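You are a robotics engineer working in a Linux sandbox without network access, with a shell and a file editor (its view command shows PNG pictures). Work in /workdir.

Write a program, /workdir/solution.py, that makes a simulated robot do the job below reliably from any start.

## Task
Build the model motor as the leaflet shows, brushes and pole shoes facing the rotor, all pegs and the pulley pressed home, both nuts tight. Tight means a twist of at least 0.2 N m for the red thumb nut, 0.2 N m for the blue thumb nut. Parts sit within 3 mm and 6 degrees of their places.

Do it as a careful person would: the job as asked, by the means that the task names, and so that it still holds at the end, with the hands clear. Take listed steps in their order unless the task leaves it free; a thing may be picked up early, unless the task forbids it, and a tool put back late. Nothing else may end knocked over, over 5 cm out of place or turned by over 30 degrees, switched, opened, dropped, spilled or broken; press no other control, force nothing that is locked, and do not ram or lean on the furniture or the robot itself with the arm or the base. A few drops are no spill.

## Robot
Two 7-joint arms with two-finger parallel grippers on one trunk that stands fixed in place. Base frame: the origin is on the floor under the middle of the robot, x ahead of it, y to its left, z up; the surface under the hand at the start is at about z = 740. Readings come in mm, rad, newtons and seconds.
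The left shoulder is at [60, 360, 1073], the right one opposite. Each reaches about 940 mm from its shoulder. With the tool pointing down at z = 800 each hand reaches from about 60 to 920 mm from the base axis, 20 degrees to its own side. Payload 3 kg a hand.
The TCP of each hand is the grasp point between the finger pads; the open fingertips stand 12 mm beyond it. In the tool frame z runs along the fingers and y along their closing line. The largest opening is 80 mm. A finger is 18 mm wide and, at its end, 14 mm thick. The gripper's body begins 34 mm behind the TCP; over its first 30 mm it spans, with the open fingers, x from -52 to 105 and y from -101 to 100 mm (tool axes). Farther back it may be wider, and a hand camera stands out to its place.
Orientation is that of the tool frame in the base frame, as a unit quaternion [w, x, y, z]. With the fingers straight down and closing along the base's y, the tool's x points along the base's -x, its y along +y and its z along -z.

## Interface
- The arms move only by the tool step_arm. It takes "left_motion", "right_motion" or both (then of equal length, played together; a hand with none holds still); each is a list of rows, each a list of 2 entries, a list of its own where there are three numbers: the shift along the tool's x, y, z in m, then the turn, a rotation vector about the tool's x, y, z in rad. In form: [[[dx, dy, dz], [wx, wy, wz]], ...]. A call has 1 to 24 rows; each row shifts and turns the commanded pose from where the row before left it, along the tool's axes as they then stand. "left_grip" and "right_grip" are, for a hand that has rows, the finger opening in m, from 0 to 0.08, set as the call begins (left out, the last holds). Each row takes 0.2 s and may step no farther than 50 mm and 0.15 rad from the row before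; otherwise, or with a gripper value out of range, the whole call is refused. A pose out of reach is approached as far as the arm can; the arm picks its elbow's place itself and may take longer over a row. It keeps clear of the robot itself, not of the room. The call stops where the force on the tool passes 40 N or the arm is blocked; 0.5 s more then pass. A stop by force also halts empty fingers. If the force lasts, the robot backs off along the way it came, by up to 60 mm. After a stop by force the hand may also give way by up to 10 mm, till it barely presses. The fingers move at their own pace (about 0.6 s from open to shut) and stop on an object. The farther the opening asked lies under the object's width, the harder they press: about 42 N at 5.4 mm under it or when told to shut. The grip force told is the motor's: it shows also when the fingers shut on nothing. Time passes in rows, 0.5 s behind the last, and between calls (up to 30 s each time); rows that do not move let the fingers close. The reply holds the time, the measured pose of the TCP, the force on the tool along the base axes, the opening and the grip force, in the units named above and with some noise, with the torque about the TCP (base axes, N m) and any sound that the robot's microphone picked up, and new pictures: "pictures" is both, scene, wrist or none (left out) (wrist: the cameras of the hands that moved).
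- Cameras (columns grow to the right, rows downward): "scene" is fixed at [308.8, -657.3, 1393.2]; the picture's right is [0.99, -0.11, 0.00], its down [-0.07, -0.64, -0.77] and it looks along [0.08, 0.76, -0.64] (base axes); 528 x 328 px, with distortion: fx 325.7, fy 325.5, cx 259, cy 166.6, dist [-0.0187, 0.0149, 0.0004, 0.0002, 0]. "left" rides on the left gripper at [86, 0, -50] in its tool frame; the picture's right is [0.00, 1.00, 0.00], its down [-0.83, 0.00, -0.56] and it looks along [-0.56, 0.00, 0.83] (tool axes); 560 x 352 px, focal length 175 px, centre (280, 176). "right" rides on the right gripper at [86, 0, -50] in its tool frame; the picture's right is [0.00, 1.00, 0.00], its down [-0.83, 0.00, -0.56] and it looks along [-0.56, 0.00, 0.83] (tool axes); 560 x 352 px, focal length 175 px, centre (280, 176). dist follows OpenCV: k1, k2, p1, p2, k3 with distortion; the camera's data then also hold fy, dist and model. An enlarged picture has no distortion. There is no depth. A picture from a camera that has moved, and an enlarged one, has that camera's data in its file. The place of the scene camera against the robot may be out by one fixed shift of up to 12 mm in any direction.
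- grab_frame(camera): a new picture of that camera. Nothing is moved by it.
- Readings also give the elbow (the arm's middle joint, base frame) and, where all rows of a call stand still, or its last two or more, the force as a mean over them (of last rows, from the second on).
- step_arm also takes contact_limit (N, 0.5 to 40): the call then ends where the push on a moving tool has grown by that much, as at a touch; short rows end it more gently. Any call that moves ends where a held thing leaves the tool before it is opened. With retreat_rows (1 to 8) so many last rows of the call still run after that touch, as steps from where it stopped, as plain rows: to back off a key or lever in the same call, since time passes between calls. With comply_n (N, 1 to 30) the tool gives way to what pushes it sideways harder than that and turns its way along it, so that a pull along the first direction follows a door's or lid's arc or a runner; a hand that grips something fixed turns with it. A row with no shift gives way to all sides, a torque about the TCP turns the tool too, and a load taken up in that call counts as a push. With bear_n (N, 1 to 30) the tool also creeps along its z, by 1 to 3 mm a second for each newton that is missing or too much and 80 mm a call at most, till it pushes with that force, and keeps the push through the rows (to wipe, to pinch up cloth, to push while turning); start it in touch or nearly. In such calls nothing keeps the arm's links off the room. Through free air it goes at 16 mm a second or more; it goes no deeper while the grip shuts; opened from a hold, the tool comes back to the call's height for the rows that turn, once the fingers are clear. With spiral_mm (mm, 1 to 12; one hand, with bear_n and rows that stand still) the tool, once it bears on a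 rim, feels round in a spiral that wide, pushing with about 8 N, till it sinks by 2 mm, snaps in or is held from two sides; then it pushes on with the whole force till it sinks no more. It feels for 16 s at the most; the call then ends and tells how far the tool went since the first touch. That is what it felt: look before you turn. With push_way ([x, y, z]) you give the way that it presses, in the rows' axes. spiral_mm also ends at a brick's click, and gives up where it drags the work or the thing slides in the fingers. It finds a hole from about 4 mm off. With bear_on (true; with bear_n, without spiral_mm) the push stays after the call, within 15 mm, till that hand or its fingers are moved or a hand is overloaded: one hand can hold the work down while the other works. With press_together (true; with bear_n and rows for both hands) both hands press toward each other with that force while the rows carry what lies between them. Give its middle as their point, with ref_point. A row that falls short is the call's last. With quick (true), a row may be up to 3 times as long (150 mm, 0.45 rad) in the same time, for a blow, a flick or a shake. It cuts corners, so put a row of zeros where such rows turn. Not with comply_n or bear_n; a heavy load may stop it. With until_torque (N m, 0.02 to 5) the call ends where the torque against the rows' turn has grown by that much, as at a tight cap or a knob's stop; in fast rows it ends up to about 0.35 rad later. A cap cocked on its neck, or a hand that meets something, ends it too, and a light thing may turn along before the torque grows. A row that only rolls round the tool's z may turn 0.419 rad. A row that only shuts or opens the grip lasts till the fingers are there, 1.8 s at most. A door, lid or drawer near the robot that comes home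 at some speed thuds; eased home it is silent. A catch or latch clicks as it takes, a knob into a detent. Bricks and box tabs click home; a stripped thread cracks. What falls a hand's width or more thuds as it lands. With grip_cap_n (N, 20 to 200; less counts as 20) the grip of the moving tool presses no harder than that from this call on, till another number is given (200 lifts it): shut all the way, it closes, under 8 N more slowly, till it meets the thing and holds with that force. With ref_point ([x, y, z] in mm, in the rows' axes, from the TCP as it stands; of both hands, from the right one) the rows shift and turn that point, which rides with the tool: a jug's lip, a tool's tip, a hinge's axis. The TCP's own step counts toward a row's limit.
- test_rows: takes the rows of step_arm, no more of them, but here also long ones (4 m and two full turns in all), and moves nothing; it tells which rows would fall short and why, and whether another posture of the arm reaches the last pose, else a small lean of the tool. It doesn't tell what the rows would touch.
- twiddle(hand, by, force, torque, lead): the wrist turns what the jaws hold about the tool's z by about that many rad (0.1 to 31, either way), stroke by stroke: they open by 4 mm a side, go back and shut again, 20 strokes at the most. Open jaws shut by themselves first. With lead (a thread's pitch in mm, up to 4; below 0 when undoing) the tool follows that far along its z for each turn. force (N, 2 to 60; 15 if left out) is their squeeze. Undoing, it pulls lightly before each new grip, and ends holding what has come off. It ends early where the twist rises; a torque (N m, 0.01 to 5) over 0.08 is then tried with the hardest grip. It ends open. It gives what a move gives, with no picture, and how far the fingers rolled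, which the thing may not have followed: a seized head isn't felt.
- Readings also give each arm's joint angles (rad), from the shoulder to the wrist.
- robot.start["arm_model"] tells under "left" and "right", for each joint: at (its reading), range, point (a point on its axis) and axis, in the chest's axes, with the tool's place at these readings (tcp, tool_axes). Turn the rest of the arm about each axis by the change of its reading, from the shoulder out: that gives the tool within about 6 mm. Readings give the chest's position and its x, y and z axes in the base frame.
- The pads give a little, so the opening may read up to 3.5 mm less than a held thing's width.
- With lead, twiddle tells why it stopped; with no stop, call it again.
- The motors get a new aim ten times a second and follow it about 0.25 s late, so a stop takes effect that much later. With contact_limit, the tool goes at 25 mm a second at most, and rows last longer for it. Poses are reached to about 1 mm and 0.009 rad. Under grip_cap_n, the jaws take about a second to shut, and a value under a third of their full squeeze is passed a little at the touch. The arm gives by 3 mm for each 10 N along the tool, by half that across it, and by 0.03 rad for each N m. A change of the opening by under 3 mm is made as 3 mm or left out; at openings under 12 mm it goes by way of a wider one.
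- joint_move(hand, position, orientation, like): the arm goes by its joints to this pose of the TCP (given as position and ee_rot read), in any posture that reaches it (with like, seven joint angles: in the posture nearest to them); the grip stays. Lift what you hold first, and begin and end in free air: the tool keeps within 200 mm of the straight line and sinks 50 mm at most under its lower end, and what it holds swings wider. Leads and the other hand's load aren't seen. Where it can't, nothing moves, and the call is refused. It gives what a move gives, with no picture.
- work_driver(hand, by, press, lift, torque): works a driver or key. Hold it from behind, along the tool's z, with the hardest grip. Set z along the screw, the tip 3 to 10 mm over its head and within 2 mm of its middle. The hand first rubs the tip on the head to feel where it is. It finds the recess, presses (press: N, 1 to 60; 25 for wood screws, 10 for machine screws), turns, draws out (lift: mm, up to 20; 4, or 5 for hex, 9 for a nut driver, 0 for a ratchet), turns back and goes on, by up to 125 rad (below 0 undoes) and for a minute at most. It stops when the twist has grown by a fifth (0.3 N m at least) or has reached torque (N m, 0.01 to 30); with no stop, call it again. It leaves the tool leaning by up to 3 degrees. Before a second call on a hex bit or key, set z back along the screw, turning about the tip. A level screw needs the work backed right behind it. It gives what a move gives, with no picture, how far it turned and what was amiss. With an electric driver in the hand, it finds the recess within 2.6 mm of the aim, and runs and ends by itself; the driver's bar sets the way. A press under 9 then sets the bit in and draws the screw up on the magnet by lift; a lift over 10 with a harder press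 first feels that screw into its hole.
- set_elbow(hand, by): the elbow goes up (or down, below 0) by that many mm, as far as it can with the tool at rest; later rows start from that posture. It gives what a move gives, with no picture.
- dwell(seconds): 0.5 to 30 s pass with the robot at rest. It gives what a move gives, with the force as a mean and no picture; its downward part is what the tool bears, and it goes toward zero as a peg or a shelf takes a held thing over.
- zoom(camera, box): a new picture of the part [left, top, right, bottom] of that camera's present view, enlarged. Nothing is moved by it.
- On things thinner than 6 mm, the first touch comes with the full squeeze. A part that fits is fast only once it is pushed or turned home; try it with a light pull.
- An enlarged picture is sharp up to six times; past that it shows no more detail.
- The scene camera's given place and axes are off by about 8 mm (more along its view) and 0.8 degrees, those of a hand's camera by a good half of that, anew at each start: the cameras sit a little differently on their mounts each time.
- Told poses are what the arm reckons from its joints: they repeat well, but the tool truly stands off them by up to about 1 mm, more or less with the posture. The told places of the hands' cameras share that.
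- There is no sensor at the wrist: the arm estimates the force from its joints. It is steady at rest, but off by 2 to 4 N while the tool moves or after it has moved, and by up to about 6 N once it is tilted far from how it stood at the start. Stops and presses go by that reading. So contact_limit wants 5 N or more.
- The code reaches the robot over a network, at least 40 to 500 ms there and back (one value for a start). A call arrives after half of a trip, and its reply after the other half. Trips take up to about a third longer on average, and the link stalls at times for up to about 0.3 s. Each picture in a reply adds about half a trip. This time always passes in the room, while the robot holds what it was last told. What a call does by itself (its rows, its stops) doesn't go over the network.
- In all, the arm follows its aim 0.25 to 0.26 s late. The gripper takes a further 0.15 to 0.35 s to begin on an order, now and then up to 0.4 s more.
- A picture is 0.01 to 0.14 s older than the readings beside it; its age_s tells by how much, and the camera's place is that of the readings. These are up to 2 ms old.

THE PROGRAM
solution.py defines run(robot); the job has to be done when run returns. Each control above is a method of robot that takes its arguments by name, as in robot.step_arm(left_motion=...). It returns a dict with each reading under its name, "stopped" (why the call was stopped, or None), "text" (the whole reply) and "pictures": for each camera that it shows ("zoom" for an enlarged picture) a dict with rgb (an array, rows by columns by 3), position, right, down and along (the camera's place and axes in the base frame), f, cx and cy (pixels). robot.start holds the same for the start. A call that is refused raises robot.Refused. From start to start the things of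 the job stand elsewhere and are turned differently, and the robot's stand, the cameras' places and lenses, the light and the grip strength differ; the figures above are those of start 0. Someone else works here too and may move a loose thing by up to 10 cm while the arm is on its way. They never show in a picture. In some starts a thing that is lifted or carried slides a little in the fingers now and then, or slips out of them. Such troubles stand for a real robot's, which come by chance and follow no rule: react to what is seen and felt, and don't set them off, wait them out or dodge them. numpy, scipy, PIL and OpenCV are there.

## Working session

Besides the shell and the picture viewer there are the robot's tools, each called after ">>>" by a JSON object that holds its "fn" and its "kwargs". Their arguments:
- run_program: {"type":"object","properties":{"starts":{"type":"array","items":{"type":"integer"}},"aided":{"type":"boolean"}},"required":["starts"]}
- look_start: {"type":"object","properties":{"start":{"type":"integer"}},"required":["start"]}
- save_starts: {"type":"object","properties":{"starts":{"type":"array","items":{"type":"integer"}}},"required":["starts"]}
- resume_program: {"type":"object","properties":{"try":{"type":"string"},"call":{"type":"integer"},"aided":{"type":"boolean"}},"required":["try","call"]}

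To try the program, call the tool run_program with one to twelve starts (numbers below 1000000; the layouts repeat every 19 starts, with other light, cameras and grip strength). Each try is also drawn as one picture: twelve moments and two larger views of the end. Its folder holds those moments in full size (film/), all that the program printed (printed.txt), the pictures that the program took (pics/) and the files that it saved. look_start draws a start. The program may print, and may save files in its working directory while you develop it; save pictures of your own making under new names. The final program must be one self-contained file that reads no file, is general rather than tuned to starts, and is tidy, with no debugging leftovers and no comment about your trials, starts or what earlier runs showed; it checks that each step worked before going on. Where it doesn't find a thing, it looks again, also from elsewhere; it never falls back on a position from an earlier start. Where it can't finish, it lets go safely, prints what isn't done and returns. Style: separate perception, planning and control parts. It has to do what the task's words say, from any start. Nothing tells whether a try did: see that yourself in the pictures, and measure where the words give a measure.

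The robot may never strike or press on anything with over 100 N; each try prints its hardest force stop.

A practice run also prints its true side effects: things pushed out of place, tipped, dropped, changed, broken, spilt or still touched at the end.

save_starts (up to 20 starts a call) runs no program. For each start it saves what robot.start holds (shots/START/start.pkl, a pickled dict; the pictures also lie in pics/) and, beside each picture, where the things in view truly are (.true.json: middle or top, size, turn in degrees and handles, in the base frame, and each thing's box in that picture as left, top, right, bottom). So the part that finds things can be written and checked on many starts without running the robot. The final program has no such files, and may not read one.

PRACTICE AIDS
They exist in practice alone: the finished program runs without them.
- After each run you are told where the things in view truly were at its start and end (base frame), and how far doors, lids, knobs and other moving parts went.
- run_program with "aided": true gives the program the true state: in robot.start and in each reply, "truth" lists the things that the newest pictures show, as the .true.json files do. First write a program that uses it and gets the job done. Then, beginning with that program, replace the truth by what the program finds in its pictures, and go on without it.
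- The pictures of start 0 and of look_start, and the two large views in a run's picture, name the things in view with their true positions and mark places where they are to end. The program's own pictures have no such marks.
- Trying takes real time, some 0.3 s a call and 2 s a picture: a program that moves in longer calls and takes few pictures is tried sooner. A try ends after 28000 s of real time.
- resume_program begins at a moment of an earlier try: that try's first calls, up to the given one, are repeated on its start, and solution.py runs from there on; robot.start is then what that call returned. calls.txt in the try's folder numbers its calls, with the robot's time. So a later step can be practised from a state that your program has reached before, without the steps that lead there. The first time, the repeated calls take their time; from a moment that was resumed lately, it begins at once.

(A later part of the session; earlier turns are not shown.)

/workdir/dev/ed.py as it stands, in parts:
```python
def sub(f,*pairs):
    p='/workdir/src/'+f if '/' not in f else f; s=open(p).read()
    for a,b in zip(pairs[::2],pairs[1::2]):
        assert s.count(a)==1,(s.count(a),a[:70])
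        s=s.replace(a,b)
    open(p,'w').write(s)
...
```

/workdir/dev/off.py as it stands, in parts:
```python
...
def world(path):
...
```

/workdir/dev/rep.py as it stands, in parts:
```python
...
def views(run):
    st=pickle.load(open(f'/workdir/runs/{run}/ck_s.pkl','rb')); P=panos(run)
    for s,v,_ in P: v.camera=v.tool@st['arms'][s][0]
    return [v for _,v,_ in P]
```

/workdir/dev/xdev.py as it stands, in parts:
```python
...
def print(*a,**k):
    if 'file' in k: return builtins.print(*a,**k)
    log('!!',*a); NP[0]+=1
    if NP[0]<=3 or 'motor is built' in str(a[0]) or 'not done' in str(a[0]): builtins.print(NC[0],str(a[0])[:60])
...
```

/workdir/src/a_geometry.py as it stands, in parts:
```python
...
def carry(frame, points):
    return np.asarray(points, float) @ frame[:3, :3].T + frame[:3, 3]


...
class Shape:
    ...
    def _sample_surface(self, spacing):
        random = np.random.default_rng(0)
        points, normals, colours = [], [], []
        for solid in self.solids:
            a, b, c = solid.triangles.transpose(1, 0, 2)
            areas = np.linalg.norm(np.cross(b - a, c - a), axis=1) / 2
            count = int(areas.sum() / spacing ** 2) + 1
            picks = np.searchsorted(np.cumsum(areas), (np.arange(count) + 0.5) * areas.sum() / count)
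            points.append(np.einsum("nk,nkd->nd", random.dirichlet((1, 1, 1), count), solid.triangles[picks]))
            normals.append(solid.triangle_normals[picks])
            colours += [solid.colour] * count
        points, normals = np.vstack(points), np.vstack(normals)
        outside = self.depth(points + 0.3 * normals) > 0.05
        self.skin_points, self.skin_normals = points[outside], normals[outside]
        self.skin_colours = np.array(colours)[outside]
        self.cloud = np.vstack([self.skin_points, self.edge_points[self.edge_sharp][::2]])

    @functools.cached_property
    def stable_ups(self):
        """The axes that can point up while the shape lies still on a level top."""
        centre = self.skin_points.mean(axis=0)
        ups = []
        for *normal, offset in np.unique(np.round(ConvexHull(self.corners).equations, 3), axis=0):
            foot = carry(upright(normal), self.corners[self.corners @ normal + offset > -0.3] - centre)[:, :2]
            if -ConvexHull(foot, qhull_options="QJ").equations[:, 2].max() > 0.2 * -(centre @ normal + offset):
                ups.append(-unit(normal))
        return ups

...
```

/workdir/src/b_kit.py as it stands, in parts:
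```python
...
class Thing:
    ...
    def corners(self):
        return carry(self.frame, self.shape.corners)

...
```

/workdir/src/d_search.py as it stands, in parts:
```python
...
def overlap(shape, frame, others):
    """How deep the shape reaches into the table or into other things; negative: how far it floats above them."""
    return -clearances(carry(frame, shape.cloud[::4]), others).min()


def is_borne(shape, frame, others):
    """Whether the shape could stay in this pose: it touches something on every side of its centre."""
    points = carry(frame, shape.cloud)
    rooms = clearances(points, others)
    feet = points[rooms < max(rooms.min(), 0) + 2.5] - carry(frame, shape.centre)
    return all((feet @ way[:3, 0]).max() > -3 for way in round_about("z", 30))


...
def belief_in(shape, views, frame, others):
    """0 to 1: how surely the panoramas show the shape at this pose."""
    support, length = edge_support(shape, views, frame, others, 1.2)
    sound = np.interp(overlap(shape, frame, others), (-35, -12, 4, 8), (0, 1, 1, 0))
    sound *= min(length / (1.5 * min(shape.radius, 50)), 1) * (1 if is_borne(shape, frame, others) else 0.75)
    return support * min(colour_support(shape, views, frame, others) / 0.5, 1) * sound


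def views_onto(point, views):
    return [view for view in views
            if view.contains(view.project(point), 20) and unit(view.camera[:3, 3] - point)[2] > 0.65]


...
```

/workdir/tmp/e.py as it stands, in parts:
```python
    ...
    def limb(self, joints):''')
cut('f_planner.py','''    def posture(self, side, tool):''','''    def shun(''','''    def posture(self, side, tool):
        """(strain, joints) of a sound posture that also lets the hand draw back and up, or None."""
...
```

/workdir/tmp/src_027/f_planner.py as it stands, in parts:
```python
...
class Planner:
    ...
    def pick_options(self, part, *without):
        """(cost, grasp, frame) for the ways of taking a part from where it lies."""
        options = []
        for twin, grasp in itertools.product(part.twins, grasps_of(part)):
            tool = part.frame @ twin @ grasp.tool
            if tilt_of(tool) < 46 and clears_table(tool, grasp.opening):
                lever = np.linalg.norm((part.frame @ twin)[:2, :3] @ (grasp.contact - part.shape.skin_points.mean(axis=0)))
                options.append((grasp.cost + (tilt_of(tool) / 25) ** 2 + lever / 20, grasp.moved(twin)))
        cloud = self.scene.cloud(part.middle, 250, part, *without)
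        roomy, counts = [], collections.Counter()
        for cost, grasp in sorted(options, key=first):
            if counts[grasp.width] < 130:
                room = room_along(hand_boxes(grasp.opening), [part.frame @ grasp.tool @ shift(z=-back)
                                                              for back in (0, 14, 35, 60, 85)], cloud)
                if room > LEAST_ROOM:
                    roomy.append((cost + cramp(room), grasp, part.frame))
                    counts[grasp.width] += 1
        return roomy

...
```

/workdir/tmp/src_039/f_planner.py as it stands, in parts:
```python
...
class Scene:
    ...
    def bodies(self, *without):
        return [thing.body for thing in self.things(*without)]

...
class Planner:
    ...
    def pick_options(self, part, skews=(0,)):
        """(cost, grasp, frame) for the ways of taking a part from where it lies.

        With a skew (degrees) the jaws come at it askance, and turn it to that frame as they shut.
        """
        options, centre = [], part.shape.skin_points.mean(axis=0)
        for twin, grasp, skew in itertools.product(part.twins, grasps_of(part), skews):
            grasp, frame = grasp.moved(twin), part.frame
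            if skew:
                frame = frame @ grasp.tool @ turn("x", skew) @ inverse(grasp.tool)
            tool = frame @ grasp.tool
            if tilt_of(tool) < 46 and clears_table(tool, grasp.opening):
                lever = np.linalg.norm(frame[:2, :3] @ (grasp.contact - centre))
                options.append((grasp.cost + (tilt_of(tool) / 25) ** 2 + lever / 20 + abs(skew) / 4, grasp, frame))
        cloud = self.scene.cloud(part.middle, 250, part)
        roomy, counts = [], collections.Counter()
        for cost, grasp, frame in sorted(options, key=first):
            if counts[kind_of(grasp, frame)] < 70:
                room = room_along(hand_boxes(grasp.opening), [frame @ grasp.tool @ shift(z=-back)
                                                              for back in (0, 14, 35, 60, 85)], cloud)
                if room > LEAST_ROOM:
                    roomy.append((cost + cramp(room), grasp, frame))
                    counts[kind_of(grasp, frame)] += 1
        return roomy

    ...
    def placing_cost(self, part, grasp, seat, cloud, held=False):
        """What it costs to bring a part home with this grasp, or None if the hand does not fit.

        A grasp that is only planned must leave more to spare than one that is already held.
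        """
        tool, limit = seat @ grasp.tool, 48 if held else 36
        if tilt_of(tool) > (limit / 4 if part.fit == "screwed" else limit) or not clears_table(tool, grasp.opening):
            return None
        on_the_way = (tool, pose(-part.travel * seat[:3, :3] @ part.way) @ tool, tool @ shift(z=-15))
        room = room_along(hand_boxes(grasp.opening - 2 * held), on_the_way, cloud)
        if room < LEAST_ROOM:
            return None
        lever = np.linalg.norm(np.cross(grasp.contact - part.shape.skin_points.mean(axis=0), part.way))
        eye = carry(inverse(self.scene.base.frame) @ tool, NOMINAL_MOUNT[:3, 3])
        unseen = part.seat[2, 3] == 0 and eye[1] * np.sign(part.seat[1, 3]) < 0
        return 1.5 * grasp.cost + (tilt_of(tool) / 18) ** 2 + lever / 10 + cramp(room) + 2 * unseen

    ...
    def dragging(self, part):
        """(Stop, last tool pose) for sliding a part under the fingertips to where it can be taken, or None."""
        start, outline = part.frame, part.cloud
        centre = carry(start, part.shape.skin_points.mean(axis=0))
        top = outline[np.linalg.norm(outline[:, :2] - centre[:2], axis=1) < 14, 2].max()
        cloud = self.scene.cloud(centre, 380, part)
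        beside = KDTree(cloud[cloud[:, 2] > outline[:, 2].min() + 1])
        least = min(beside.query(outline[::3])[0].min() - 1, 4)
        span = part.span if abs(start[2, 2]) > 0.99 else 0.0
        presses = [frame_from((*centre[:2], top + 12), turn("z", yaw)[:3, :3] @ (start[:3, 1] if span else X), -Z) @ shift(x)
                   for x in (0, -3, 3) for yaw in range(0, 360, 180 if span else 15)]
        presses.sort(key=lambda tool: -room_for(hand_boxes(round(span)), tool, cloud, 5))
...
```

```bash
cd /workdir && cat src/g_arm.py src/h_mover.py; cat dev/xdev.py; cat dev/t.py dev/odd.py dev/srch.py dev/off.py
```

```text
# ======================================================================================
# Control: one arm, its gripper and its camera
# ======================================================================================

STILL = [[0.0, 0.0, 0.0], [0.0, 0.0, 0.0]]


class Trouble(Exception):
    """Something did not go as planned; the step in hand is to be tried afresh."""


class Refusal(Trouble):
    """The arm has declined a move, and has not moved."""


class Displaced(Trouble):
    """The motor has to be looked for again."""


@dataclass
class Load:
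    """A part in the jaws, the grasp as last measured, and the width at which they closed on it."""
    part: Part
    grasp: Grasp
    width: float
    in_doubt: bool = False


class Arm:
    """Moves one arm and keeps its latest readings."""

    def __init__(self, robot, side):
        self.robot, self.side = robot, side
        chest = pose(robot.start["chest position"], np.array(robot.start["chest axes"]).T)
        self.kinematics = Kinematics(robot.start["arm_model"][side], chest)
        self.picture_size = np.array(robot.start["pictures"][side]["rgb"].shape[1::-1], float)
        self.focal = robot.start["pictures"][side]["f"]
        self.mount = NOMINAL_MOUNT
        self.other = None
        self.load = None
        self.settled = False
        self.read(robot.start)
        self.aim = self.tool

    def read(self, reply):
        w, x, y, z = reply[f"{self.side}_ee_rot"]
        self.tool = pose(reply[f"{self.side}_position"], Rotation.from_quat([x, y, z, w]).as_matrix())
        self.joints = np.array(reply[f"{self.side}_joint angles"])
        self.force = np.array(reply[f"{self.side}_contact_force"])
        self.moment = np.array(reply[f"{self.side}_moment"])
        self.width = reply[f"{self.side}_gripper_width"]
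        if self.load:
            self.load.part.frame = self.tool @ inverse(self.load.grasp.tool)

    def call(self, control, **arguments):
        try:
            reply = getattr(self.robot, control)(**arguments)
        except self.robot.Refused as refusal:
            raise Refusal(f"the {self.side} arm refused a move: {refusal}") from None
        for arm in (self, self.other):
            arm.read(reply)
        if self.load and "snap" in reply["text"]:
            self.load.part.fast = True
        self.settled = control == "dwell"
        if reply["stopped"]:
            self.aim = self.tool
        return reply

    def check_grip(self):
        if self.load and self.width < min(self.load.width - 5, 6):
            part, self.load = self.load.part, None
            part.forget()
            raise Trouble(f"the {part.name} has slipped out of the {self.side} hand")

    def settle(self):
        """Comes to rest in free air; further moves are reckoned from where the tool then is."""
        if not self.settled:
            self.call("dwell", seconds=0.5)
            self.aim = self.tool
            self.check_grip()

    def play(self, rows, opening=None, **options):
        """Plays rows in as many calls as they need, up to the first stop."""
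        if opening is not None:
            options[f"{self.side}_grip"] = float(np.clip(opening, 0, 80)) / 1000
        for first in range(0, len(rows), 24):
            reply = self.call("step_arm", **{f"{self.side}_motion": rows[first:first + 24]}, **options)
            if reply["stopped"]:
                break
        return reply

    def glide(self, *targets, stride=40.0, opening=None, **options):
        """Straight moves through the targets, stride mm a row. Returns the reply."""
        rows, here, passed = [], self.aim, [self.aim]
        for target in targets:
            distance, angle = gap(here, target)
            count = int(max(distance / stride, np.radians(angle) / 0.13)) + 1
            path = [between(here, target, k / count) for k in range(count + 1)]
            for a, b in zip(path, path[1:]):
                step = inverse(a) @ b
                rows.append([(step[:3, 3] / 1000).tolist(), vector_of(step[:3, :3]).tolist()])
            passed += [between(here, target, share) for share in np.linspace(0, 1, int(distance * 4) + 2)
                       if "contact_limit" in options]
            here = target
        self.aim = here
        reply = self.play(rows, opening, **options)
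        if reply["stopped"] and "row's line" in reply["stopped"]:
            self.aim = min(passed, key=lambda place: gap(place, self.tool)[0])
        elif "bear_n" in options:
            self.aim = self.tool
        self.check_grip()
        return reply

    def bear(self, way, force, rows=3, **options):
        """Presses along a direction of the base frame for some still rows."""
        reply = self.play([STILL] * rows, bear_n=force, push_way=(way @ self.tool[:3, :3]).tolist(), **options)
        self.aim = self.tool
        self.check_grip()
        return reply

    def swing(self, target, joints):
        """A move by the joints, through free air."""
        x, y, z, w = Rotation.from_matrix(target[:3, :3]).as_quat()
        reply = self.call("joint_move", hand=self.side, position=target[:3, 3].tolist(),
                          orientation=[w, x, y, z], like=[float(q) for q in joints])
        self.aim = self.tool if reply["stopped"] else target
        self.check_grip()
        return reply

    def set_opening(self, opening, **options):
        return self.play([STILL], opening, **options)

    def enlarge(self, box_):
        self.settle()
        return self.robot.zoom(camera=self.side, box=[float(v) for v in box_])["pictures"]["zoom"]

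    def viewpoint(self, picture):
        """The tool's pose, the camera's mount and what hides things, for a picture just taken."""
        axes = Rotation.from_matrix(np.column_stack([picture["right"], picture["down"], picture["along"]]))
        tool = pose(self.tool[:3, 3], axes.as_matrix() @ NOMINAL_MOUNT[:3, :3].T)
        hiders = [(hand_shape(round(self.width), False), tool), (hand_shape(round(self.other.width)), self.other.tool)]
        return tool, self.mount, hiders

    def picture(self, box_):
        """An enlarged picture of a part of the camera's view, as a View."""
        picture = self.enlarge(box_)
        return View(picture, *self.viewpoint(picture))

    def panorama(self):
        """Four enlarged pictures, brought to one exposure and joined."""
        self.settle()
        wide = self.robot.grab_frame(camera=self.side)["pictures"][self.side]["rgb"]
        pictures, tiles = [], []
        for corner in ((0.5, 0), (1.5, 0), (0.5, 1), (1.5, 1)):
            box_ = np.array([corner, np.add(corner, 1)]) * self.picture_size / 3
            (left, top), (right, bottom) = np.rint(box_).astype(int)
            pictures.append(self.enlarge(box_.ravel()))
            gain = wide[top:bottom, left:right].mean() / pictures[-1]["rgb"].mean()
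            tiles.append(np.clip(pictures[-1]["rgb"] * gain, 0, 255).astype(np.uint8))
        whole = {**pictures[0], "rgb": np.vstack([np.hstack(tiles[:2]), np.hstack(tiles[2:])])}
        return Panorama(whole, white_of(wide), *self.viewpoint(whole))

    def picture_of(self, points, margin=6.0):
        """The closest picture that takes in the points with margin mm around them."""
        seen = carry(inverse(self.tool @ self.mount), points)
        depth = np.maximum(seen[:, 2:], 20.0)
        pixels, slack = seen[:, :2] / depth * self.focal + self.picture_size / 2, margin * self.focal / depth
        low, high = (pixels - slack).min(axis=0), (pixels + slack).max(axis=0)
        size = self.picture_size * np.clip(((high - low) / self.picture_size).max(), 1 / 6, 1)
        corner = np.clip((low + high - size) / 2, 0, self.picture_size - size)
        return self.picture([*corner, *(corner + size)])


# ======================================================================================
# Control: moving both arms about the table
# ======================================================================================

DOWN = turn("y", 180)
SIGN = {"left": 1, "right": -1}
SHORT_LEG = 0.35


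class Mover:
    """Takes either arm from place to place, over the things on the table and past the other arm."""

    def __init__(self, robot, scene):
        self.scene = scene
        left, right = Arm(robot, "left"), Arm(robot, "right")
        left.other, right.other = right, left
        self.arms = {"left": left, "right": right}
        self.planner = Planner(scene, {side: arm.kinematics for side, arm in self.arms.items()})

    def surroundings(self, arm):
        """Points on all that the arm's hand and its load must keep off."""
        things = self.scene.things(arm.load and arm.load.part)
        other_hand = carry(arm.other.tool, hand_shape(round(arm.other.width)).cloud)
        return np.vstack([other_hand] + [thing.cloud[::3] for thing in things])

    def route(self, arm, target, joints=None, headroom=0):
        """The planner's way to a pose, or None. joints is a posture near the one wanted."""
        goal = arm.kinematics.solve(target, joints) if joints is not None else None
        if goal is None:
            goal = arm.kinematics.posture(target)
        if goal is None:
            return None
        load = (arm.load.part, arm.load.grasp) if arm.load else ()
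        return self.planner.way(arm.side, arm.joints, target, goal, self.planner.boxes(arm.width, *load),
                                self.surroundings(arm), headroom)

    def follow(self, arm, legs, insist):
        """Goes through the postures by the joints; False if the arm has taken up others on the way.

        A leg that the arm declines is cut in two. With insist, a short one is then made as a wary straight move.
        """
        while legs:
            tool = arm.kinematics.forward(legs[0])[0]
            try:
                self.expect_free(arm, arm.swing(tool, legs[0]))
            except Refusal:
                if np.abs(legs[0] - arm.joints).max() > SHORT_LEG:
                    legs = [(arm.joints + legs[0]) / 2, *legs]
                    continue
                if not insist:
                    raise
                self.expect_free(arm, arm.glide(tool, stride=10, contact_limit=12))
            if len(legs) > 1 and np.abs(legs[0] - arm.joints).max() > SHORT_LEG:
                return False
            legs = legs[1:]
        return True

    def get_over(self, arm, target, joints, headroom, insist):
        """Brings the tool to a place over a pose. As the arm picks its elbow's place, every rise calls for a new plan."""
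        for _ in range(7):
            way = self.route(arm, target, joints, headroom)
            if way is None:
                break
            rise, legs = way
            if rise:
                self.expect_free(arm, arm.glide(shift(z=rise) @ arm.aim, stride=25))
            elif self.follow(arm, legs, insist):
                return
        raise Refusal("no way")

    def travel(self, arm, target, joints=None, opening=None):
        """Brings the tool to a pose: up, across and down; higher up if the arm declines."""
        for headroom, insist in ((0, False), (50, False), (0, True)):
            with contextlib.suppress(Refusal):
                self.get_over(arm, target, joints, headroom, insist)
                if opening is not None or gap(arm.aim, target)[0] > 1:
                    self.expect_free(arm, arm.glide(target, stride=20, opening=opening))
                return
        self.planner.shun(arm.side, target)
        raise Refusal(f"the {arm.side} arm has no free way")

    def visit(self, arm, targets):
        """Goes to the first of the poses that lies in free air and can be reached. False if there is none."""
        for target in targets:
            if self.planner.in_free_air(target, self.planner.boxes(arm.width), self.surroundings(arm)) \
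                    and self.route(arm, target):
                with contextlib.suppress(Refusal):
                    self.travel(arm, target)
                    return True
        return False

    @staticmethod
    def expect_free(arm, reply):
        if reply["stopped"]:
            arm.settle()
            raise Trouble(f"the {arm.side} arm was stopped on its way")

    def park(self, arm):
        """Takes an arm to its own side, out of the other's way."""
        if SIGN[arm.side] * arm.tool[1, 3] > 600 and not arm.load and arm.tool[2, 3] > TABLE + 220:
            return
        if arm.load:
            self.travel(arm, pose((450, SIGN[arm.side] * 380, TABLE + 150), arm.tool[:3, :3]), arm.joints)
        else:
            self.travel(arm, shift(450, SIGN[arm.side] * 640, TABLE + 270) @ DOWN)

    def take_turn(self, side):
        """The arm of that side, with the other one parked."""
        self.park(self.arms[side].other)
        return self.arms[side]

    def free_arm(self, point):
        """The arm that is to look at a point: an empty one, and of those the nearer."""
        return self.take_turn(min(self.arms, key=lambda side: (bool(self.arms[side].load), -SIGN[side] * point[1])))
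# ---- development wrapper: logging, overlays, checkpoints ----
import pickle, os, time, glob, traceback, builtins
from PIL import Image
np.set_printoptions(precision=2,suppress=True,linewidth=220)
LOG=open('log.txt','w',buffering=1)
def log(*a): print(*a,file=LOG)
CFG=eval(open('/workdir/dev/cfg.txt').read())
NC=[0]; NP=[0]; JOB=[None]; TRUTH={}
def rel(a,b):
    d=inverse(a)@b; return f'{np.round(d[:3,3],1)}{np.round(np.degrees(vector_of(d[:3,:3])),1)}'
def wrel(a,b,shape):
    return f'{np.round(carry(b,shape.middle)-carry(a,shape.middle),1)}{np.round(np.degrees(vector_of(b[:3,:3]@a[:3,:3].T)),1)}'
def print(*a,**k):
    if 'file' in k: return builtins.print(*a,**k)
    log('!!',*a); NP[0]+=1
    if NP[0]<=3 or 'motor is built' in str(a[0]) or 'not done' in str(a[0]): builtins.print(NC[0],str(a[0])[:60])
class Proxy:
    def __init__(s,r,start): s.r=r; s.start=start; s.Refused=r.Refused
    def __getattr__(s,n):
        f=getattr(s.r,n)
        def g(**k):
            try: r=f(**k)
            except s.Refused as e: NC[0]+=1; log(NC[0],n,'REFUSED',str(e)[:40],JOB[0].mover.arms[k.get('hand','left')].joints,np.array(k.get('like',0)),np.array(k.get('position',0))); raise
            NC[0]+=1
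            for t in r.get('truth',[]) or []: TRUTH[t['name']]=t
            if n not in('zoom','grab_frame','dwell'):
                h=k.get('hand') or ('left' if 'left_motion' in k else 'right')
                o={a:(np.round(b,3).tolist() if a!='hand' else b) for a,b in k.items() if a not in('left_motion','right_motion','hand','like','orientation','position')}
                ex=[l for l in r['text'].split('\n') if l and not l.startswith(('left','right','chest','clock','stopped','stops so far'))]
                log(f" {NC[0]} {r['clock']} {n[:4]} {h[0]}",' '.join(f'{a[:12]}={b}' for a,b in o.items()),np.array(r[h+'_position']),'F',np.array(r[h+'_contact_force']),'w',r[h+'_gripper_width'],(r['stopped'] or '').replace('stopped in ','').replace(' (the readings are from after the stop); the commanded pose is now the measured one','').replace(' (right hand)','').replace(' (left hand)','').replace('the force on the tool changed by as much as was asked; the commanded pose now lies on the row','TOUCH@@').split('@@')[0][:130],*[e[:400] for e in ex])
            return r
        return g
def save_view(v,items,tag):
    im=v.rgb.copy()
    for shape,frame in items:
        idx=shape.edges_seen_from(carry(inverse(frame),v.camera[:3,3]))
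        P=carry(frame,shape.edge_points[idx]); P=P[v.shows(P,[i for i in items if i[0] is not shape])]
        for u,w in v.project(P): cv2.circle(im,(int(round(u*16)),int(round(w*16))),10,(255,0,255),-1,cv2.LINE_AA,4)
    Image.fromarray(im).save(f'v{NC[0]:04d}_{tag}.jpg',quality=90)
    if CFG.get('keep'): pickle.dump(({'rgb':v.rgb,'f':v.focal,'cx':v.centre[0]+.5,'cy':v.centre[1]+.5},v.tool,v.camera,[f for _,f in items]),open(f'v{NC[0]:04d}_{tag}.pkl','wb'))
LAST=[None]; PREV=[]
def wrap_(cls,name,fn):
    old=getattr(cls,name)
    setattr(cls,name,lambda self,*a,**k: fn(old,self,*a,**k))
def _pic(old,self,*a):
    LAST[:]=[old(self,*a)]; PREV[:]=[*PREV[-1:],LAST[0]]; return LAST[0]
wrap_(Arm,'picture',_pic)
def _cl(old,self,arm,part,views,*a):
    f=part.frame; r=old(self,arm,part,views,*a); s=edge_support(part.shape,views[-1:],part.frame,self.scene.bodies(part))
    log(f'  look {NC[0]} {r} sup {s[0]:.2f}/{s[1]:.0f}',wrel(f,part.frame,part.shape)); save_view(views[-1],[part.body],'look'); return r
wrap_(Lookout,'close_look',_cl)
def _ld(old,self,arm):
    g=arm.load.grasp.tool; p=arm.load.part
    try: r=old(self,arm)
    except Trouble:
        if p.frame is not None: save_view(LAST[0],[p.body],'load')
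        raise
    F=LAST[0].tool@inverse(arm.load.grasp.tool); s=edge_support(p.shape,LAST,F,self.scene.bodies(p)); d=inverse(arm.load.grasp.tool)@g
    log(f'  load {NC[0]} slid={r} sup {s[0]:.2f}/{s[1]:.0f}',rel(np.eye(4),d)); save_view(LAST[0],[(p.shape,F)],'load'); return r
wrap_(Lookout,'check_load',_ld)
def _mo(old,self,arm,part,views):
    f=self.scene.base.frame; r=old(self,arm,part,views); m=self.scene.motor(); s=edge_support(m.shape,LAST,m.frame,[part.body])
    log(f'  motor {NC[0]} {r} sup {s[0]:.2f}/{s[1]:.0f}',rel(f@part.seat,m.frame@part.seat),m.frame[:3,3]); save_view(LAST[0],[m.body,part.body],'motor'); return r
wrap_(Lookout,'check_motor',_mo)
def _se(old,self,arm,part):
    f=self.scene.base.frame; p0=part.frame; r=old(self,arm,part); m=self.scene.motor(); s=edge_support(part.shape,PREV[:1],part.frame,[m.body]); s2=edge_support(m.shape,LAST,m.frame,[part.body])
    log(f'  seat {NC[0]} proud={r if r is None else round(r,2)} sup {s[0]:.2f} {s2[0]:.2f} base',rel(f,m.frame),'felt',np.round(carry(inverse(f@part.seat),carry(p0,part.shape.middle))-part.shape.middle,1)); save_view(PREV[0],[m.body,part.body],'seat'); return r
wrap_(Lookout,'measure_seating',_se)
def desc(st): return st and f"{st.side[0]} w{st.grasp.width} tcp{np.round(st.grasp.tool[:3,3],0)} tilt{tilt_of(st.tool):.0f} str{st.cost:.1f} at{np.round(st.tool[:3,3])}"
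for _n in('picking','placing','laying','handover','dragging','regripping'):
    def _pl(old,self,*a,_n=_n):
        t=time.time(); r=old(self,*a); log(f'  {_n} {a[0].name} {time.time()-t:.0f}s',[desc(x) for x in r] if isinstance(r,list) else (desc(r[0]),wrel(r[0].tool,r[1],a[0].shape)) if isinstance(r,tuple) else desc(r))
        if r is None and _n!='placing': pickle.dump(state(JOB[0]),open(f'none{NC[0]}.pkl','wb'))
        return r
    wrap_(Planner,_n,_pl)
def _way(old,self,side,joints,target,goal,*a):
    r=old(self,side,joints,target,goal,*a)
    if r is None or r[0]>110 or len(r[1])>3: log('  way',r and (r[0],len(r[1])),joints,goal)
    return r
wrap_(Planner,'way',_way)
_fm=fit_mount
def fit_mount(*a):
    r=_fm(*a); log(f'  mount {r[0]:.2f}',rel(NOMINAL_MOUNT,r[1]),r[2][:3,3],round(np.degrees(np.arctan2(r[2][1,0],r[2][0,0])),1)); return r
_tb=Fitter.twist_borne
def _tb2(arm,way):
    r=_tb(arm,way); log('  twist',round(r,2),arm.moment); return r
Fitter.twist_borne=staticmethod(_tb2)
_find=find
def find(thing,*a):
    r=_find(thing,*a); log(f'  find {thing.name} {r[0]:.2f}',r[1] is not None and (np.round(carry(r[1],thing.shape.middle)),r[1][2,:3])); return r
def state(job):
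    sc=job.scene
    return dict(n=NC[0],frames=[t.frame for t in [sc.base,*sc.holders,*sc.parts]],mounted=[p.mounted for p in sc.parts],fix=[(f.name,f.frame) for f in sc.fixtures],
      arms={s:(a.mount,a.aim) for s,a in job.mover.arms.items()},start=START[0])
def restore(sc,st):
    for t,f in zip([sc.base,*sc.holders,*sc.parts],st['frames']): t.frame=f
    for p,m in zip(sc.parts,st['mounted']): p.mounted=m
    sc.fixtures=[Thing(n,globals()[n.replace(' ','_')+'_shape'](),[],[],f) for n,f in st['fix']]
class Halt(Exception): pass
def _mount(old,self,part):
    k=self.scene.parts.index(part); pickle.dump(state(self),open(f'ck{k}.pkl','wb')); log(f'== {k} {part.name} call {NC[0]}')
    if k>=CFG.get('stop',99): raise Halt
    return old(self,part)
wrap_(Job,'mount',_mount)
def _cg(old,self):
    pickle.dump(state(self),open('ck_s.pkl','wb')); log(f'== surveyed call {NC[0]}')
    if CFG.get('stop')==-1: raise Halt
    return old(self)
wrap_(Job,'clear_ground',_cg)
START=[None]
def run(robot):
    global ATTEMPTS
    ATTEMPTS=CFG.get('attempts',ATTEMPTS)
    st=CFG.get('resume') and pickle.load(open('/workdir/runs/'+CFG['resume']+'.pkl','rb'))
    START[0]=st['start'] if st else {**robot.start,'pictures':{k:{'rgb':np.broadcast_to(np.uint8(0),v['rgb'].shape),'f':v['f']} for k,v in robot.start['pictures'].items()}}
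    global job
    job=JOB[0]=Job(Proxy(robot,START[0]))
    globals()["st"]=st
    if st:
        NC[0]=CFG.get('call',st['n']); restore(job.scene,st); r=robot.dwell(seconds=.5); NC[0]+=1
        for s,a in job.mover.arms.items(): a.read(r); a.mount,a.aim=st['arms'][s]
        job.lookout.first_survey=lambda:None
        if not CFG.get('clear'): job.clear_ground=lambda:None
    if 'hook' in CFG: exec(open('/workdir/dev/'+CFG['hook']).read(),globals())
    try: job.run()
    except Halt: pass
    except Exception: log(traceback.format_exc()); builtins.print(traceback.format_exc()[-500:])
    pickle.dump(state(job),open('ck_end.pkl','wb')); log('== end',NC[0],time.process_time())
from rep import *
import time
run='040_start68'
st=pickle.load(open(f'/workdir/runs/{run}/ck_end.pkl','rb')); sc,pl=world(f'{run}/ck_end')
P=panos(run,2,373)
for s,v,_ in P: v.camera=v.tool@st['arms'][s][0]
V=[v for _,v,_ in P]; cap=sc.parts[4]; others=sc.bodies()
for p in sc.parts: print(p.name,np.round(p.odd_ups,2).tolist())
cap.last_seen=np.zeros(3)
t=time.time(); b,F=find(cap,V,area_around((440,-344),200),others); print(b,carry(F,cap.shape.middle),F[2,:3],time.time()-t)
t=time.time(); b,F=find(cap,V,area_around((440,-344),200),others,[F]); print(b,carry(F,cap.shape.middle),F[2,:3],time.time()-t)
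cap.__dict__['odd_ups']=[]
t=time.time(); b,F=find(cap,V,area_around((440,-344),200),others); print(b,carry(F,cap.shape.middle),F[2,:3],time.time()-t)
cap.frame=F
t=time.time(); print(desc(pl.picking(cap)),time.time()-t)
from off import *
import sys,time
np.set_printoptions(precision=2,suppress=True)
def ups_of(p):
    out=[]
    for up in p.shape.stable_ups:
        if not any(np.linalg.norm(t[:3,:3]@up-u)<0.3 for u in out for t in p.twins): out.append(up)
    return out+([Y] if p.name.split()[-1] in ("coil","nut","pulley") else [])
if __name__=='__main__':
  rng=np.random.default_rng(1)
  for k in (0,3,5,6,8,10,12,13):
    sc,pl=world(f'034_start49/ck{k}'); p=sc.parts[k]
    for q in sc.loose(p)+sc.holders: q.frame=None
    sc.fixtures=sc.fixtures[:1]
    for up in ups_of(p):
        res=[]
        for n in range(4):
            A=turn('z',rng.uniform(0,360))@upright(up); m=carry(A,p.shape.middle)
            p.frame=shift(rng.uniform(330,430)-m[0],rng.uniform(-90,90)-m[1],TABLE-carry(A,p.shape.corners)[:,2].min())@A
            s=pl.picking(p); res.append('-' if s is None else f'w{s.grasp.width}t{tilt_of(s.tool):.0f}')
        print(p.name,up,res,flush=True)
from rep import *
from ev import compare
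class M: planner=None
for run in sys.argv[1:]:
    sc,pl=world(run+'/ck_s'); V=views(run); t=time.process_time()
    for p in sc.parts+sc.holders: p.frame=None
    lo=Lookout(sc,M); asked=[]
    lo.confirm=lambda th,fr:(asked.append(th.name),None)[1]
    lo.find_leaflet(V); lo.search(V,lo.job_area())
    print(run,[c for c in compare(sc,int(run.split('start')[1])) if 'holder 4' not in c],asked,round(time.process_time()-t),flush=True)
    st=pickle.load(open(f'/workdir/runs/{run}/ck_s.pkl','rb')); st['frames']=[t.frame for t in [sc.base,*sc.holders,*sc.parts]]; st['fix']=[(f.name,f.frame) for f in sc.fixtures]
    pickle.dump(st,open(f'/workdir/runs/{run}/ck_o.pkl','wb'))
from common import *
S=load('z');globals().update(S)
def desc(st): return st and f"{st.side[0]} w{st.grasp.width} tcp{np.round(st.grasp.tool[:3,3],0)} tilt{tilt_of(st.tool):.0f} str{st.cost:.1f}"
def world(path):
    st=pickle.load(open(f'/workdir/runs/{path}.pkl','rb')); s0=st['start']
    chest=pose(s0['chest position'],np.array(s0['chest axes']).T)
    K={h:Kinematics(s0['arm_model'][h],chest) for h in('left','right')}
    sc=Scene()
    for t,f in zip([sc.base,*sc.holders,*sc.parts],st['frames']): t.frame=f
    for p,m in zip(sc.parts,st['mounted']): p.mounted=m
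    sc.fixtures=[Thing(n,S[n.replace(' ','_')+'_shape'](),[],[],f) for n,f in st['fix']]
    return sc,Planner(sc,K)
def plan(sc,out='/workdir/tmp/a.png',box=None,k=1.2,extra=()):
    b=sc.base.middle; x0,x1,y0,y1=box or (230,900,b[1]-450,b[1]+450)
    im=np.full((int((x1-x0)*k),int((y1-y0)*k),3),255,np.uint8)
    C=dict(red=(220,0,0),orange=(255,140,0),yellow=(220,200,0),green=(0,150,0),blue=(0,60,255),black=(0,0,0),white=(230,230,230),metal=(140,150,160),grey=(180,180,190),iron=(90,90,90),brass=(200,160,40),copper=(170,80,30),wood=(220,190,140),hand=(255,0,255))
    sol=[(carry(F,s.corners),s.colour) for sh,F in sc.bodies() for s in sh.solids]
    px=lambda P:cv2.convexHull(np.int32(np.c_[(y1-P[:,1])*k,(x1-P[:,0])*k]))
    for P,c in sorted(sol,key=lambda e:e[0][:,2].max() if e[0][:,2].max()<950 else 0): cv2.fillPoly(im,[px(P)],C[c]); cv2.polylines(im,[px(P)],True,(60,60,60))
    for sh,F in extra:
        for s in sh.solids: cv2.polylines(im,[px(carry(F,s.corners))],True,(255,0,255))
    Image.fromarray(im).save(out)
```

```bash
cd /workdir && cat > tmp/e1.py <<'E'
import sys; sys.path.insert(0,'/workdir/dev')
from ed import *
sub('a_geometry.py','''        self.skin_colours = np.array(colours)[outside]
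''','''        self.skin_colours = np.array(colours)[outside]
        self.centre = self.skin_points.mean(axis=0)
''','''        centre = self.skin_points.mean(axis=0)
        ups = []''','''        ups = []''','''self.corners[self.corners @ normal + offset > -0.3] - centre)[:, :2]''','''self.corners[self.corners @ normal + offset > -0.3] - self.centre)[:, :2]''',
'''-(centre @ normal + offset)''','''-(self.centre @ normal + offset)''')
sub('f_planner.py','options, centre = [], part.shape.skin_points.mean(axis=0)','options = []','(grasp.contact - centre))','(grasp.contact - part.shape.centre))',
'grasp.contact - part.shape.skin_points.mean(axis=0), part.way','grasp.contact - part.shape.centre, part.way','centre = carry(start, part.shape.skin_points.mean(axis=0))','centre = carry(start, part.shape.centre)')
E
python3 tmp/e1.py && grep -n "skin_points.mean" src/*.py; cd dev && timeout 500 python3 t.py
```

```text
src/a_geometry.py:196:        self.centre = self.skin_points.mean(axis=0)
black post [[-0.0, 1.0, -0.0], [0.0, 0.0, -1.0]]
white post [[-0.0, 1.0, -0.0], [0.0, 0.0, -1.0]]
rotor []
black cap [[-0.0, 1.0, -0.0], [0.0, 0.0, -1.0]]
white cap [[-0.0, 1.0, -0.0], [0.0, 0.0, -1.0]]
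pulley []
yellow brush holder [[-0.0, 1.0, -0.0], [0.0, 0.0, -1.0], [0.0, -0.95, 0.3]]
green brush holder [[-0.0, 1.0, -0.0], [0.0, 0.0, -1.0], [0.0, -0.95, 0.3]]
red pole shoe [[1.0, -0.0, 0.0], [-1.0, 0.0, -0.0]]
blue pole shoe [[1.0, -0.0, 0.0], [-1.0, 0.0, -0.0]]
first coil []
second coil []
bridge [[1.0, 0.0, 0.0]]
red nut [[0.0, -0.0, -1.0]]
blue nut [[0.0, -0.0, -1.0]]
0.8477794482625082 [ 471.02 -320.92  752.33] [-0.  0. -1.] 4.646228551864624
0.48871249392106836 [ 472.08 -320.4   752.38] [0.11 0.   0.99] 9.91666293144226
0.8092808148948987 [ 471.03 -320.93  752.49] [-0.01 -0.   -1.  ] 6.078272104263306
r w13.5 tcp[ 0.  0. -3.] tilt1 str0.0 2.0621438026428223
```

```bash
cd /workdir && cat dev/rep.py dev/ev.py dev/common.py; ls runs | tail -25; df -h /workdir | tail -1
```

```text
from off import *
def pic(run,n):
    fs=sorted([f for f in glob.glob(f'/workdir/runs/{run}/pics/*.json') if '/000_' not in f],key=lambda f:int(f.split('/')[-1].split('_')[0]))
    ns=[int(l.split()[0]) for l in open(f'/workdir/runs/{run}/calls.txt') if 'zoom' in l or 'grab_frame' in l]
    f=fs[ns.index(n)]; m=json.load(open(f)); m['rgb']=np.array(Image.open(f[:-4]+'png').convert('RGB')); m['kind']=f.split('_')[-1][:-5]; return m
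def tool_of(m):
    return pose(m['position'],Rotation.from_matrix(np.column_stack([m['right'],m['down'],m['along']])).as_matrix())@inverse(NOMINAL_MOUNT)
def panos(run,upto=8,first_=0):
    """(side, Panorama, call) of a run, with the nominal mount"""
    out=[]; L=[l.split() for l in open(f'/workdir/runs/{run}/calls.txt')]
    for l in L:
        if 'grab_frame' in l and int(l[0])>=first_ and len(out)<upto:
            n=int(l[0]); w=pic(run,n); P=[pic(run,n+k) for k in(1,2,3,4)]; T=[]; size=np.array(w['rgb'].shape[1::-1],float)
            for p,c in zip(P,((0.5,0),(1.5,0),(0.5,1),(1.5,1))):
                (a,b),(c_,d)=np.rint(np.array([c,np.add(c,1)])*size/3).astype(int)
                T.append(np.clip(p['rgb']*(w['rgb'][b:d,a:c_].mean()/p['rgb'].mean()),0,255).astype(np.uint8))
            whole={**P[0],'rgb':np.vstack([np.hstack(T[:2]),np.hstack(T[2:])])}; t=tool_of(P[0])
            out.append((w['kind'],Panorama(whole,white_of(w['rgb']),t,NOMINAL_MOUNT,[(hand_shape(80,False),t)]),n))
    return out
def views(run):
    st=pickle.load(open(f'/workdir/runs/{run}/ck_s.pkl','rb')); P=panos(run)
    for s,v,_ in P: v.camera=v.tool@st['arms'][s][0]
    return [v for _,v,_ in P]
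from off import *
def truth(s):
    T={}
    for f in glob.glob(f'/workdir/shots/{s%19}/**/*.true.json',recursive=True):
        d=json.load(open(f)); d=d if isinstance(d,list) else d.get('things',d)
        for t in d: T[(t['name'],tuple(t['centre']))]=t
    return list(T.values())
KEY={'post':'bearing post','cap':'bearing cap','nut':'thumb nut','coil':'field coil'}
def compare(sc,s):
    T=truth(s); out=[]
    for p in [sc.base,*sc.holders,*sc.parts,*sc.fixtures]:
        w=p.name.split(); key='field coil' if w[-1]=='coil' else 'motor rotor' if p.name=='rotor' else ' '.join(w[:-1]+[KEY.get(w[-1],w[-1])])
        c=[np.array(t['centre']) for t in T if key in t['name']]
        if p.frame is None: out.append(p.name+' MISSING'); continue
        if not c: continue
        d=min(np.linalg.norm((p.middle-m)[:2]) for m in c)
        if d>(25 if p.name=='leaflet' else 5): out.append(f'{p.name} {d:.0f}')
    return out
if __name__=='__main__':
    for r in sorted(glob.glob(f'/workdir/runs/{sys.argv[1]}_*/ck_s.pkl')):
        run=r.split('/')[-2]; sc,pl=world(run+'/ck_s'); s=int(run.split('start')[1]); print(run,s%19,compare(sc,s))
import sys, pickle, glob, os, json, time
import numpy as np, cv2
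from PIL import Image
np.set_printoptions(precision=2,suppress=True,linewidth=200)
def load(upto='z'):
    g={'__name__':'sol'}
    import types
    m=types.ModuleType('sol'); sys.modules['sol']=m
    for f in sorted(glob.glob('/workdir/src/*.py')):
        if os.path.basename(f)[0]<=upto: exec(compile(open(f).read(),f,'exec'),m.__dict__)
    return {k:v for k,v in m.__dict__.items() if not k.startswith('__')}
def tile(ims,nc,out):
    w=max(i.shape[1] for i in ims);h=max(i.shape[0] for i in ims)
    M=np.zeros((h*((len(ims)+nc-1)//nc),w*nc,3),np.uint8)
    for i,im in enumerate(ims): M[(i//nc)*h:(i//nc)*h+im.shape[0],(i%nc)*w:(i%nc)*w+im.shape[1]]=im if im.ndim==3 else im[...,None]
    Image.fromarray(M).save(out)
def overlay(view,items,S,scale=1,col=(255,0,255)):
    im=cv2.resize(view.rgb,None,fx=scale,fy=scale,interpolation=cv2.INTER_CUBIC).copy()
    for shape,frame in items:
        idx=shape.edges_seen_from(S['carry'](S['inverse'](frame),view.camera[:3,3]))
        P=S['carry'](frame,shape.edge_points[idx]); P=P[view.shows(P)]
        for u,v in (view.project(P)+.5)*scale-.5:
            cv2.circle(im,(int(round(u*16)),int(round(v*16))),int(8*scale),col,-1,cv2.LINE_AA,4)
    return im
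034_start53
035_start42
036_start42
037_start42
038_start42
039_start51
039_start52
039_start54
039_start55
039_start56
039_start57
039_start58
039_start59
039_start60
039_start61
040_start62
040_start63
040_start64
040_start65
040_start66
040_start67
040_start68
040_start69
040_start70
040_start71
/dev/vda        252G  7.2G   74G   9% /
```

```bash
cd /workdir/dev && (timeout 560 python3 srch.py 039_start51 039_start52 039_start54 039_start55 039_start56 039_start57 039_start58 039_start59 039_start60 039_start61 > ../tmp/s1.txt 2>&1 & timeout 560 python3 srch.py 040_start62 040_start63 040_start64 040_start65 040_start66 040_start67 040_start68 040_start69 040_start70 040_start71 034_start53 > ../tmp/s2.txt 2>&1; wait); cat ../tmp/s1.txt ../tmp/s2.txt
```

```text
039_start51 [] [] 31
039_start52 [] [] 37
039_start54 ['black post MISSING'] ['black post', 'black post'] 82
039_start55 [] [] 28
039_start56 [] [] 30
039_start57 [] [] 31
039_start58 [] [] 28
039_start59 [] [] 30
039_start60 [] [] 34
039_start61 [] [] 32
040_start62 [] [] 37
040_start63 ['black post MISSING'] ['black post', 'black post'] 84
040_start64 [] [] 29
040_start65 [] [] 30
040_start66 [] [] 33
040_start67 [] [] 29
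040_start68 [] [] 31
040_start69 ['rotor MISSING'] ['rotor'] 61
040_start70 [] [] 33
040_start71 [] [] 31
034_start53 [] [] 26
```

```bash
cd /workdir/runs && for r in 039_start54 040_start63 040_start69; do echo $r; grep -E 'find (black post|rotor|pulley|parts holder)' $r/log.txt | head -8; done; cd ../dev; cat > t2.py <<'E'
from rep import *
for run,k in (('039_start54',0),('040_start63',0),('040_start69',2),('040_start70',2),('040_start70',5)):
    sc,pl=world(run+'/ck_s'); V=views(run); p=sc.parts[k]; F=p.frame
    others=sc.bodies(p,*sc.fixtures[1:])
    print(run,p.name,p.middle,F[2,:3],is_borne(p.shape,F,others),belief_in(p.shape,views_onto(p.middle,V),F,others),overlap(p.shape,F,others),[h.middle for h in sc.holders])
E
python3 t2.py
```

```text
039_start54
  find parts holder 0.97 (array([ 625., -305.,  750.]), array([-0.,  0.,  1.]))
  find parts holder 0.82 (array([625., 106., 750.]), array([ 0., -0.,  1.]))
  find rotor 0.65 (array([465., -61., 770.]), array([0., 0., 1.]))
  find black post 0.52 (array([641.,  22., 751.]), array([0.96, 0.04, 0.27]))
  find pulley 0.72 (array([ 499., -435.,  762.]), array([0., 0., 1.]))
  find black post 0.52 (array([641.,  22., 751.]), array([0.96, 0.04, 0.27]))
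  find black post 0.80 (array([599.,  93., 767.]), array([ 1.,  0., -0.]))
040_start63
  find parts holder 0.96 (array([575., 105., 750.]), array([-0., -0.,  1.]))
  find parts holder 0.93 (array([ 575., -305.,  750.]), array([-0.,  0.,  1.]))
  find rotor 0.59 (array([389., -92., 770.]), array([0., 0., 1.]))
  find black post 0.58 (array([699.,  79., 747.]), array([ 1., -0.,  0.]))
  find pulley 0.67 (array([ 525., -423.,  762.]), array([0.  , 0.26, 0.97]))
040_start69
  find parts holder 0.98 (array([475., 154., 750.]), array([ 0., -0.,  1.]))
  find parts holder 0.96 (array([ 475., -255.,  750.]), array([-0., -0.,  1.]))
  find rotor 0.67 (array([309., -23., 770.]), array([0., 0., 1.]))
  find black post 0.67 (array([311., 318., 747.]), array([ 1., -0., -0.]))
  find pulley 0.72 (array([ 358., -409.,  762.]), array([0., 0., 1.]))
039_start54 black post [640.57  22.07 751.32] [0.95 0.   0.32] True 0.471087654341947 0.5702048563672477 [array([ 624.57, -305.2 ,  750.12]), array([625.  , 105.74, 749.83])]
040_start63 black post [698.56  79.26 747.01] [ 1. -0.  0.] True 0.4518377423731439 -0.008710777693409 [array([575.02, 104.64, 749.95]), array([ 574.74, -305.4 ,  750.27])]
040_start69 rotor [309.49 -22.74 770.03] [0. 0. 1.] True 0.46853467734623344 -10.097681998342068 [array([474.85, 154.31, 750.34]), array([ 475.02, -254.85,  749.9 ])]
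040_start70 rotor [310.98 -63.37 770.02] [0. 0. 1.] True 0.53925536908875 -10.091324862910596 [array([442.56, 169.14, 750.02]), array([ 474.87, -254.42,  750.06])]
040_start70 pulley [ 357.53 -392.95  762.04] [-0.    0.26  0.97] True 0.5811471620506375 -5.10593564945782 [array([442.56, 169.14, 750.02]), array([ 474.87, -254.42,  750.06])]
```

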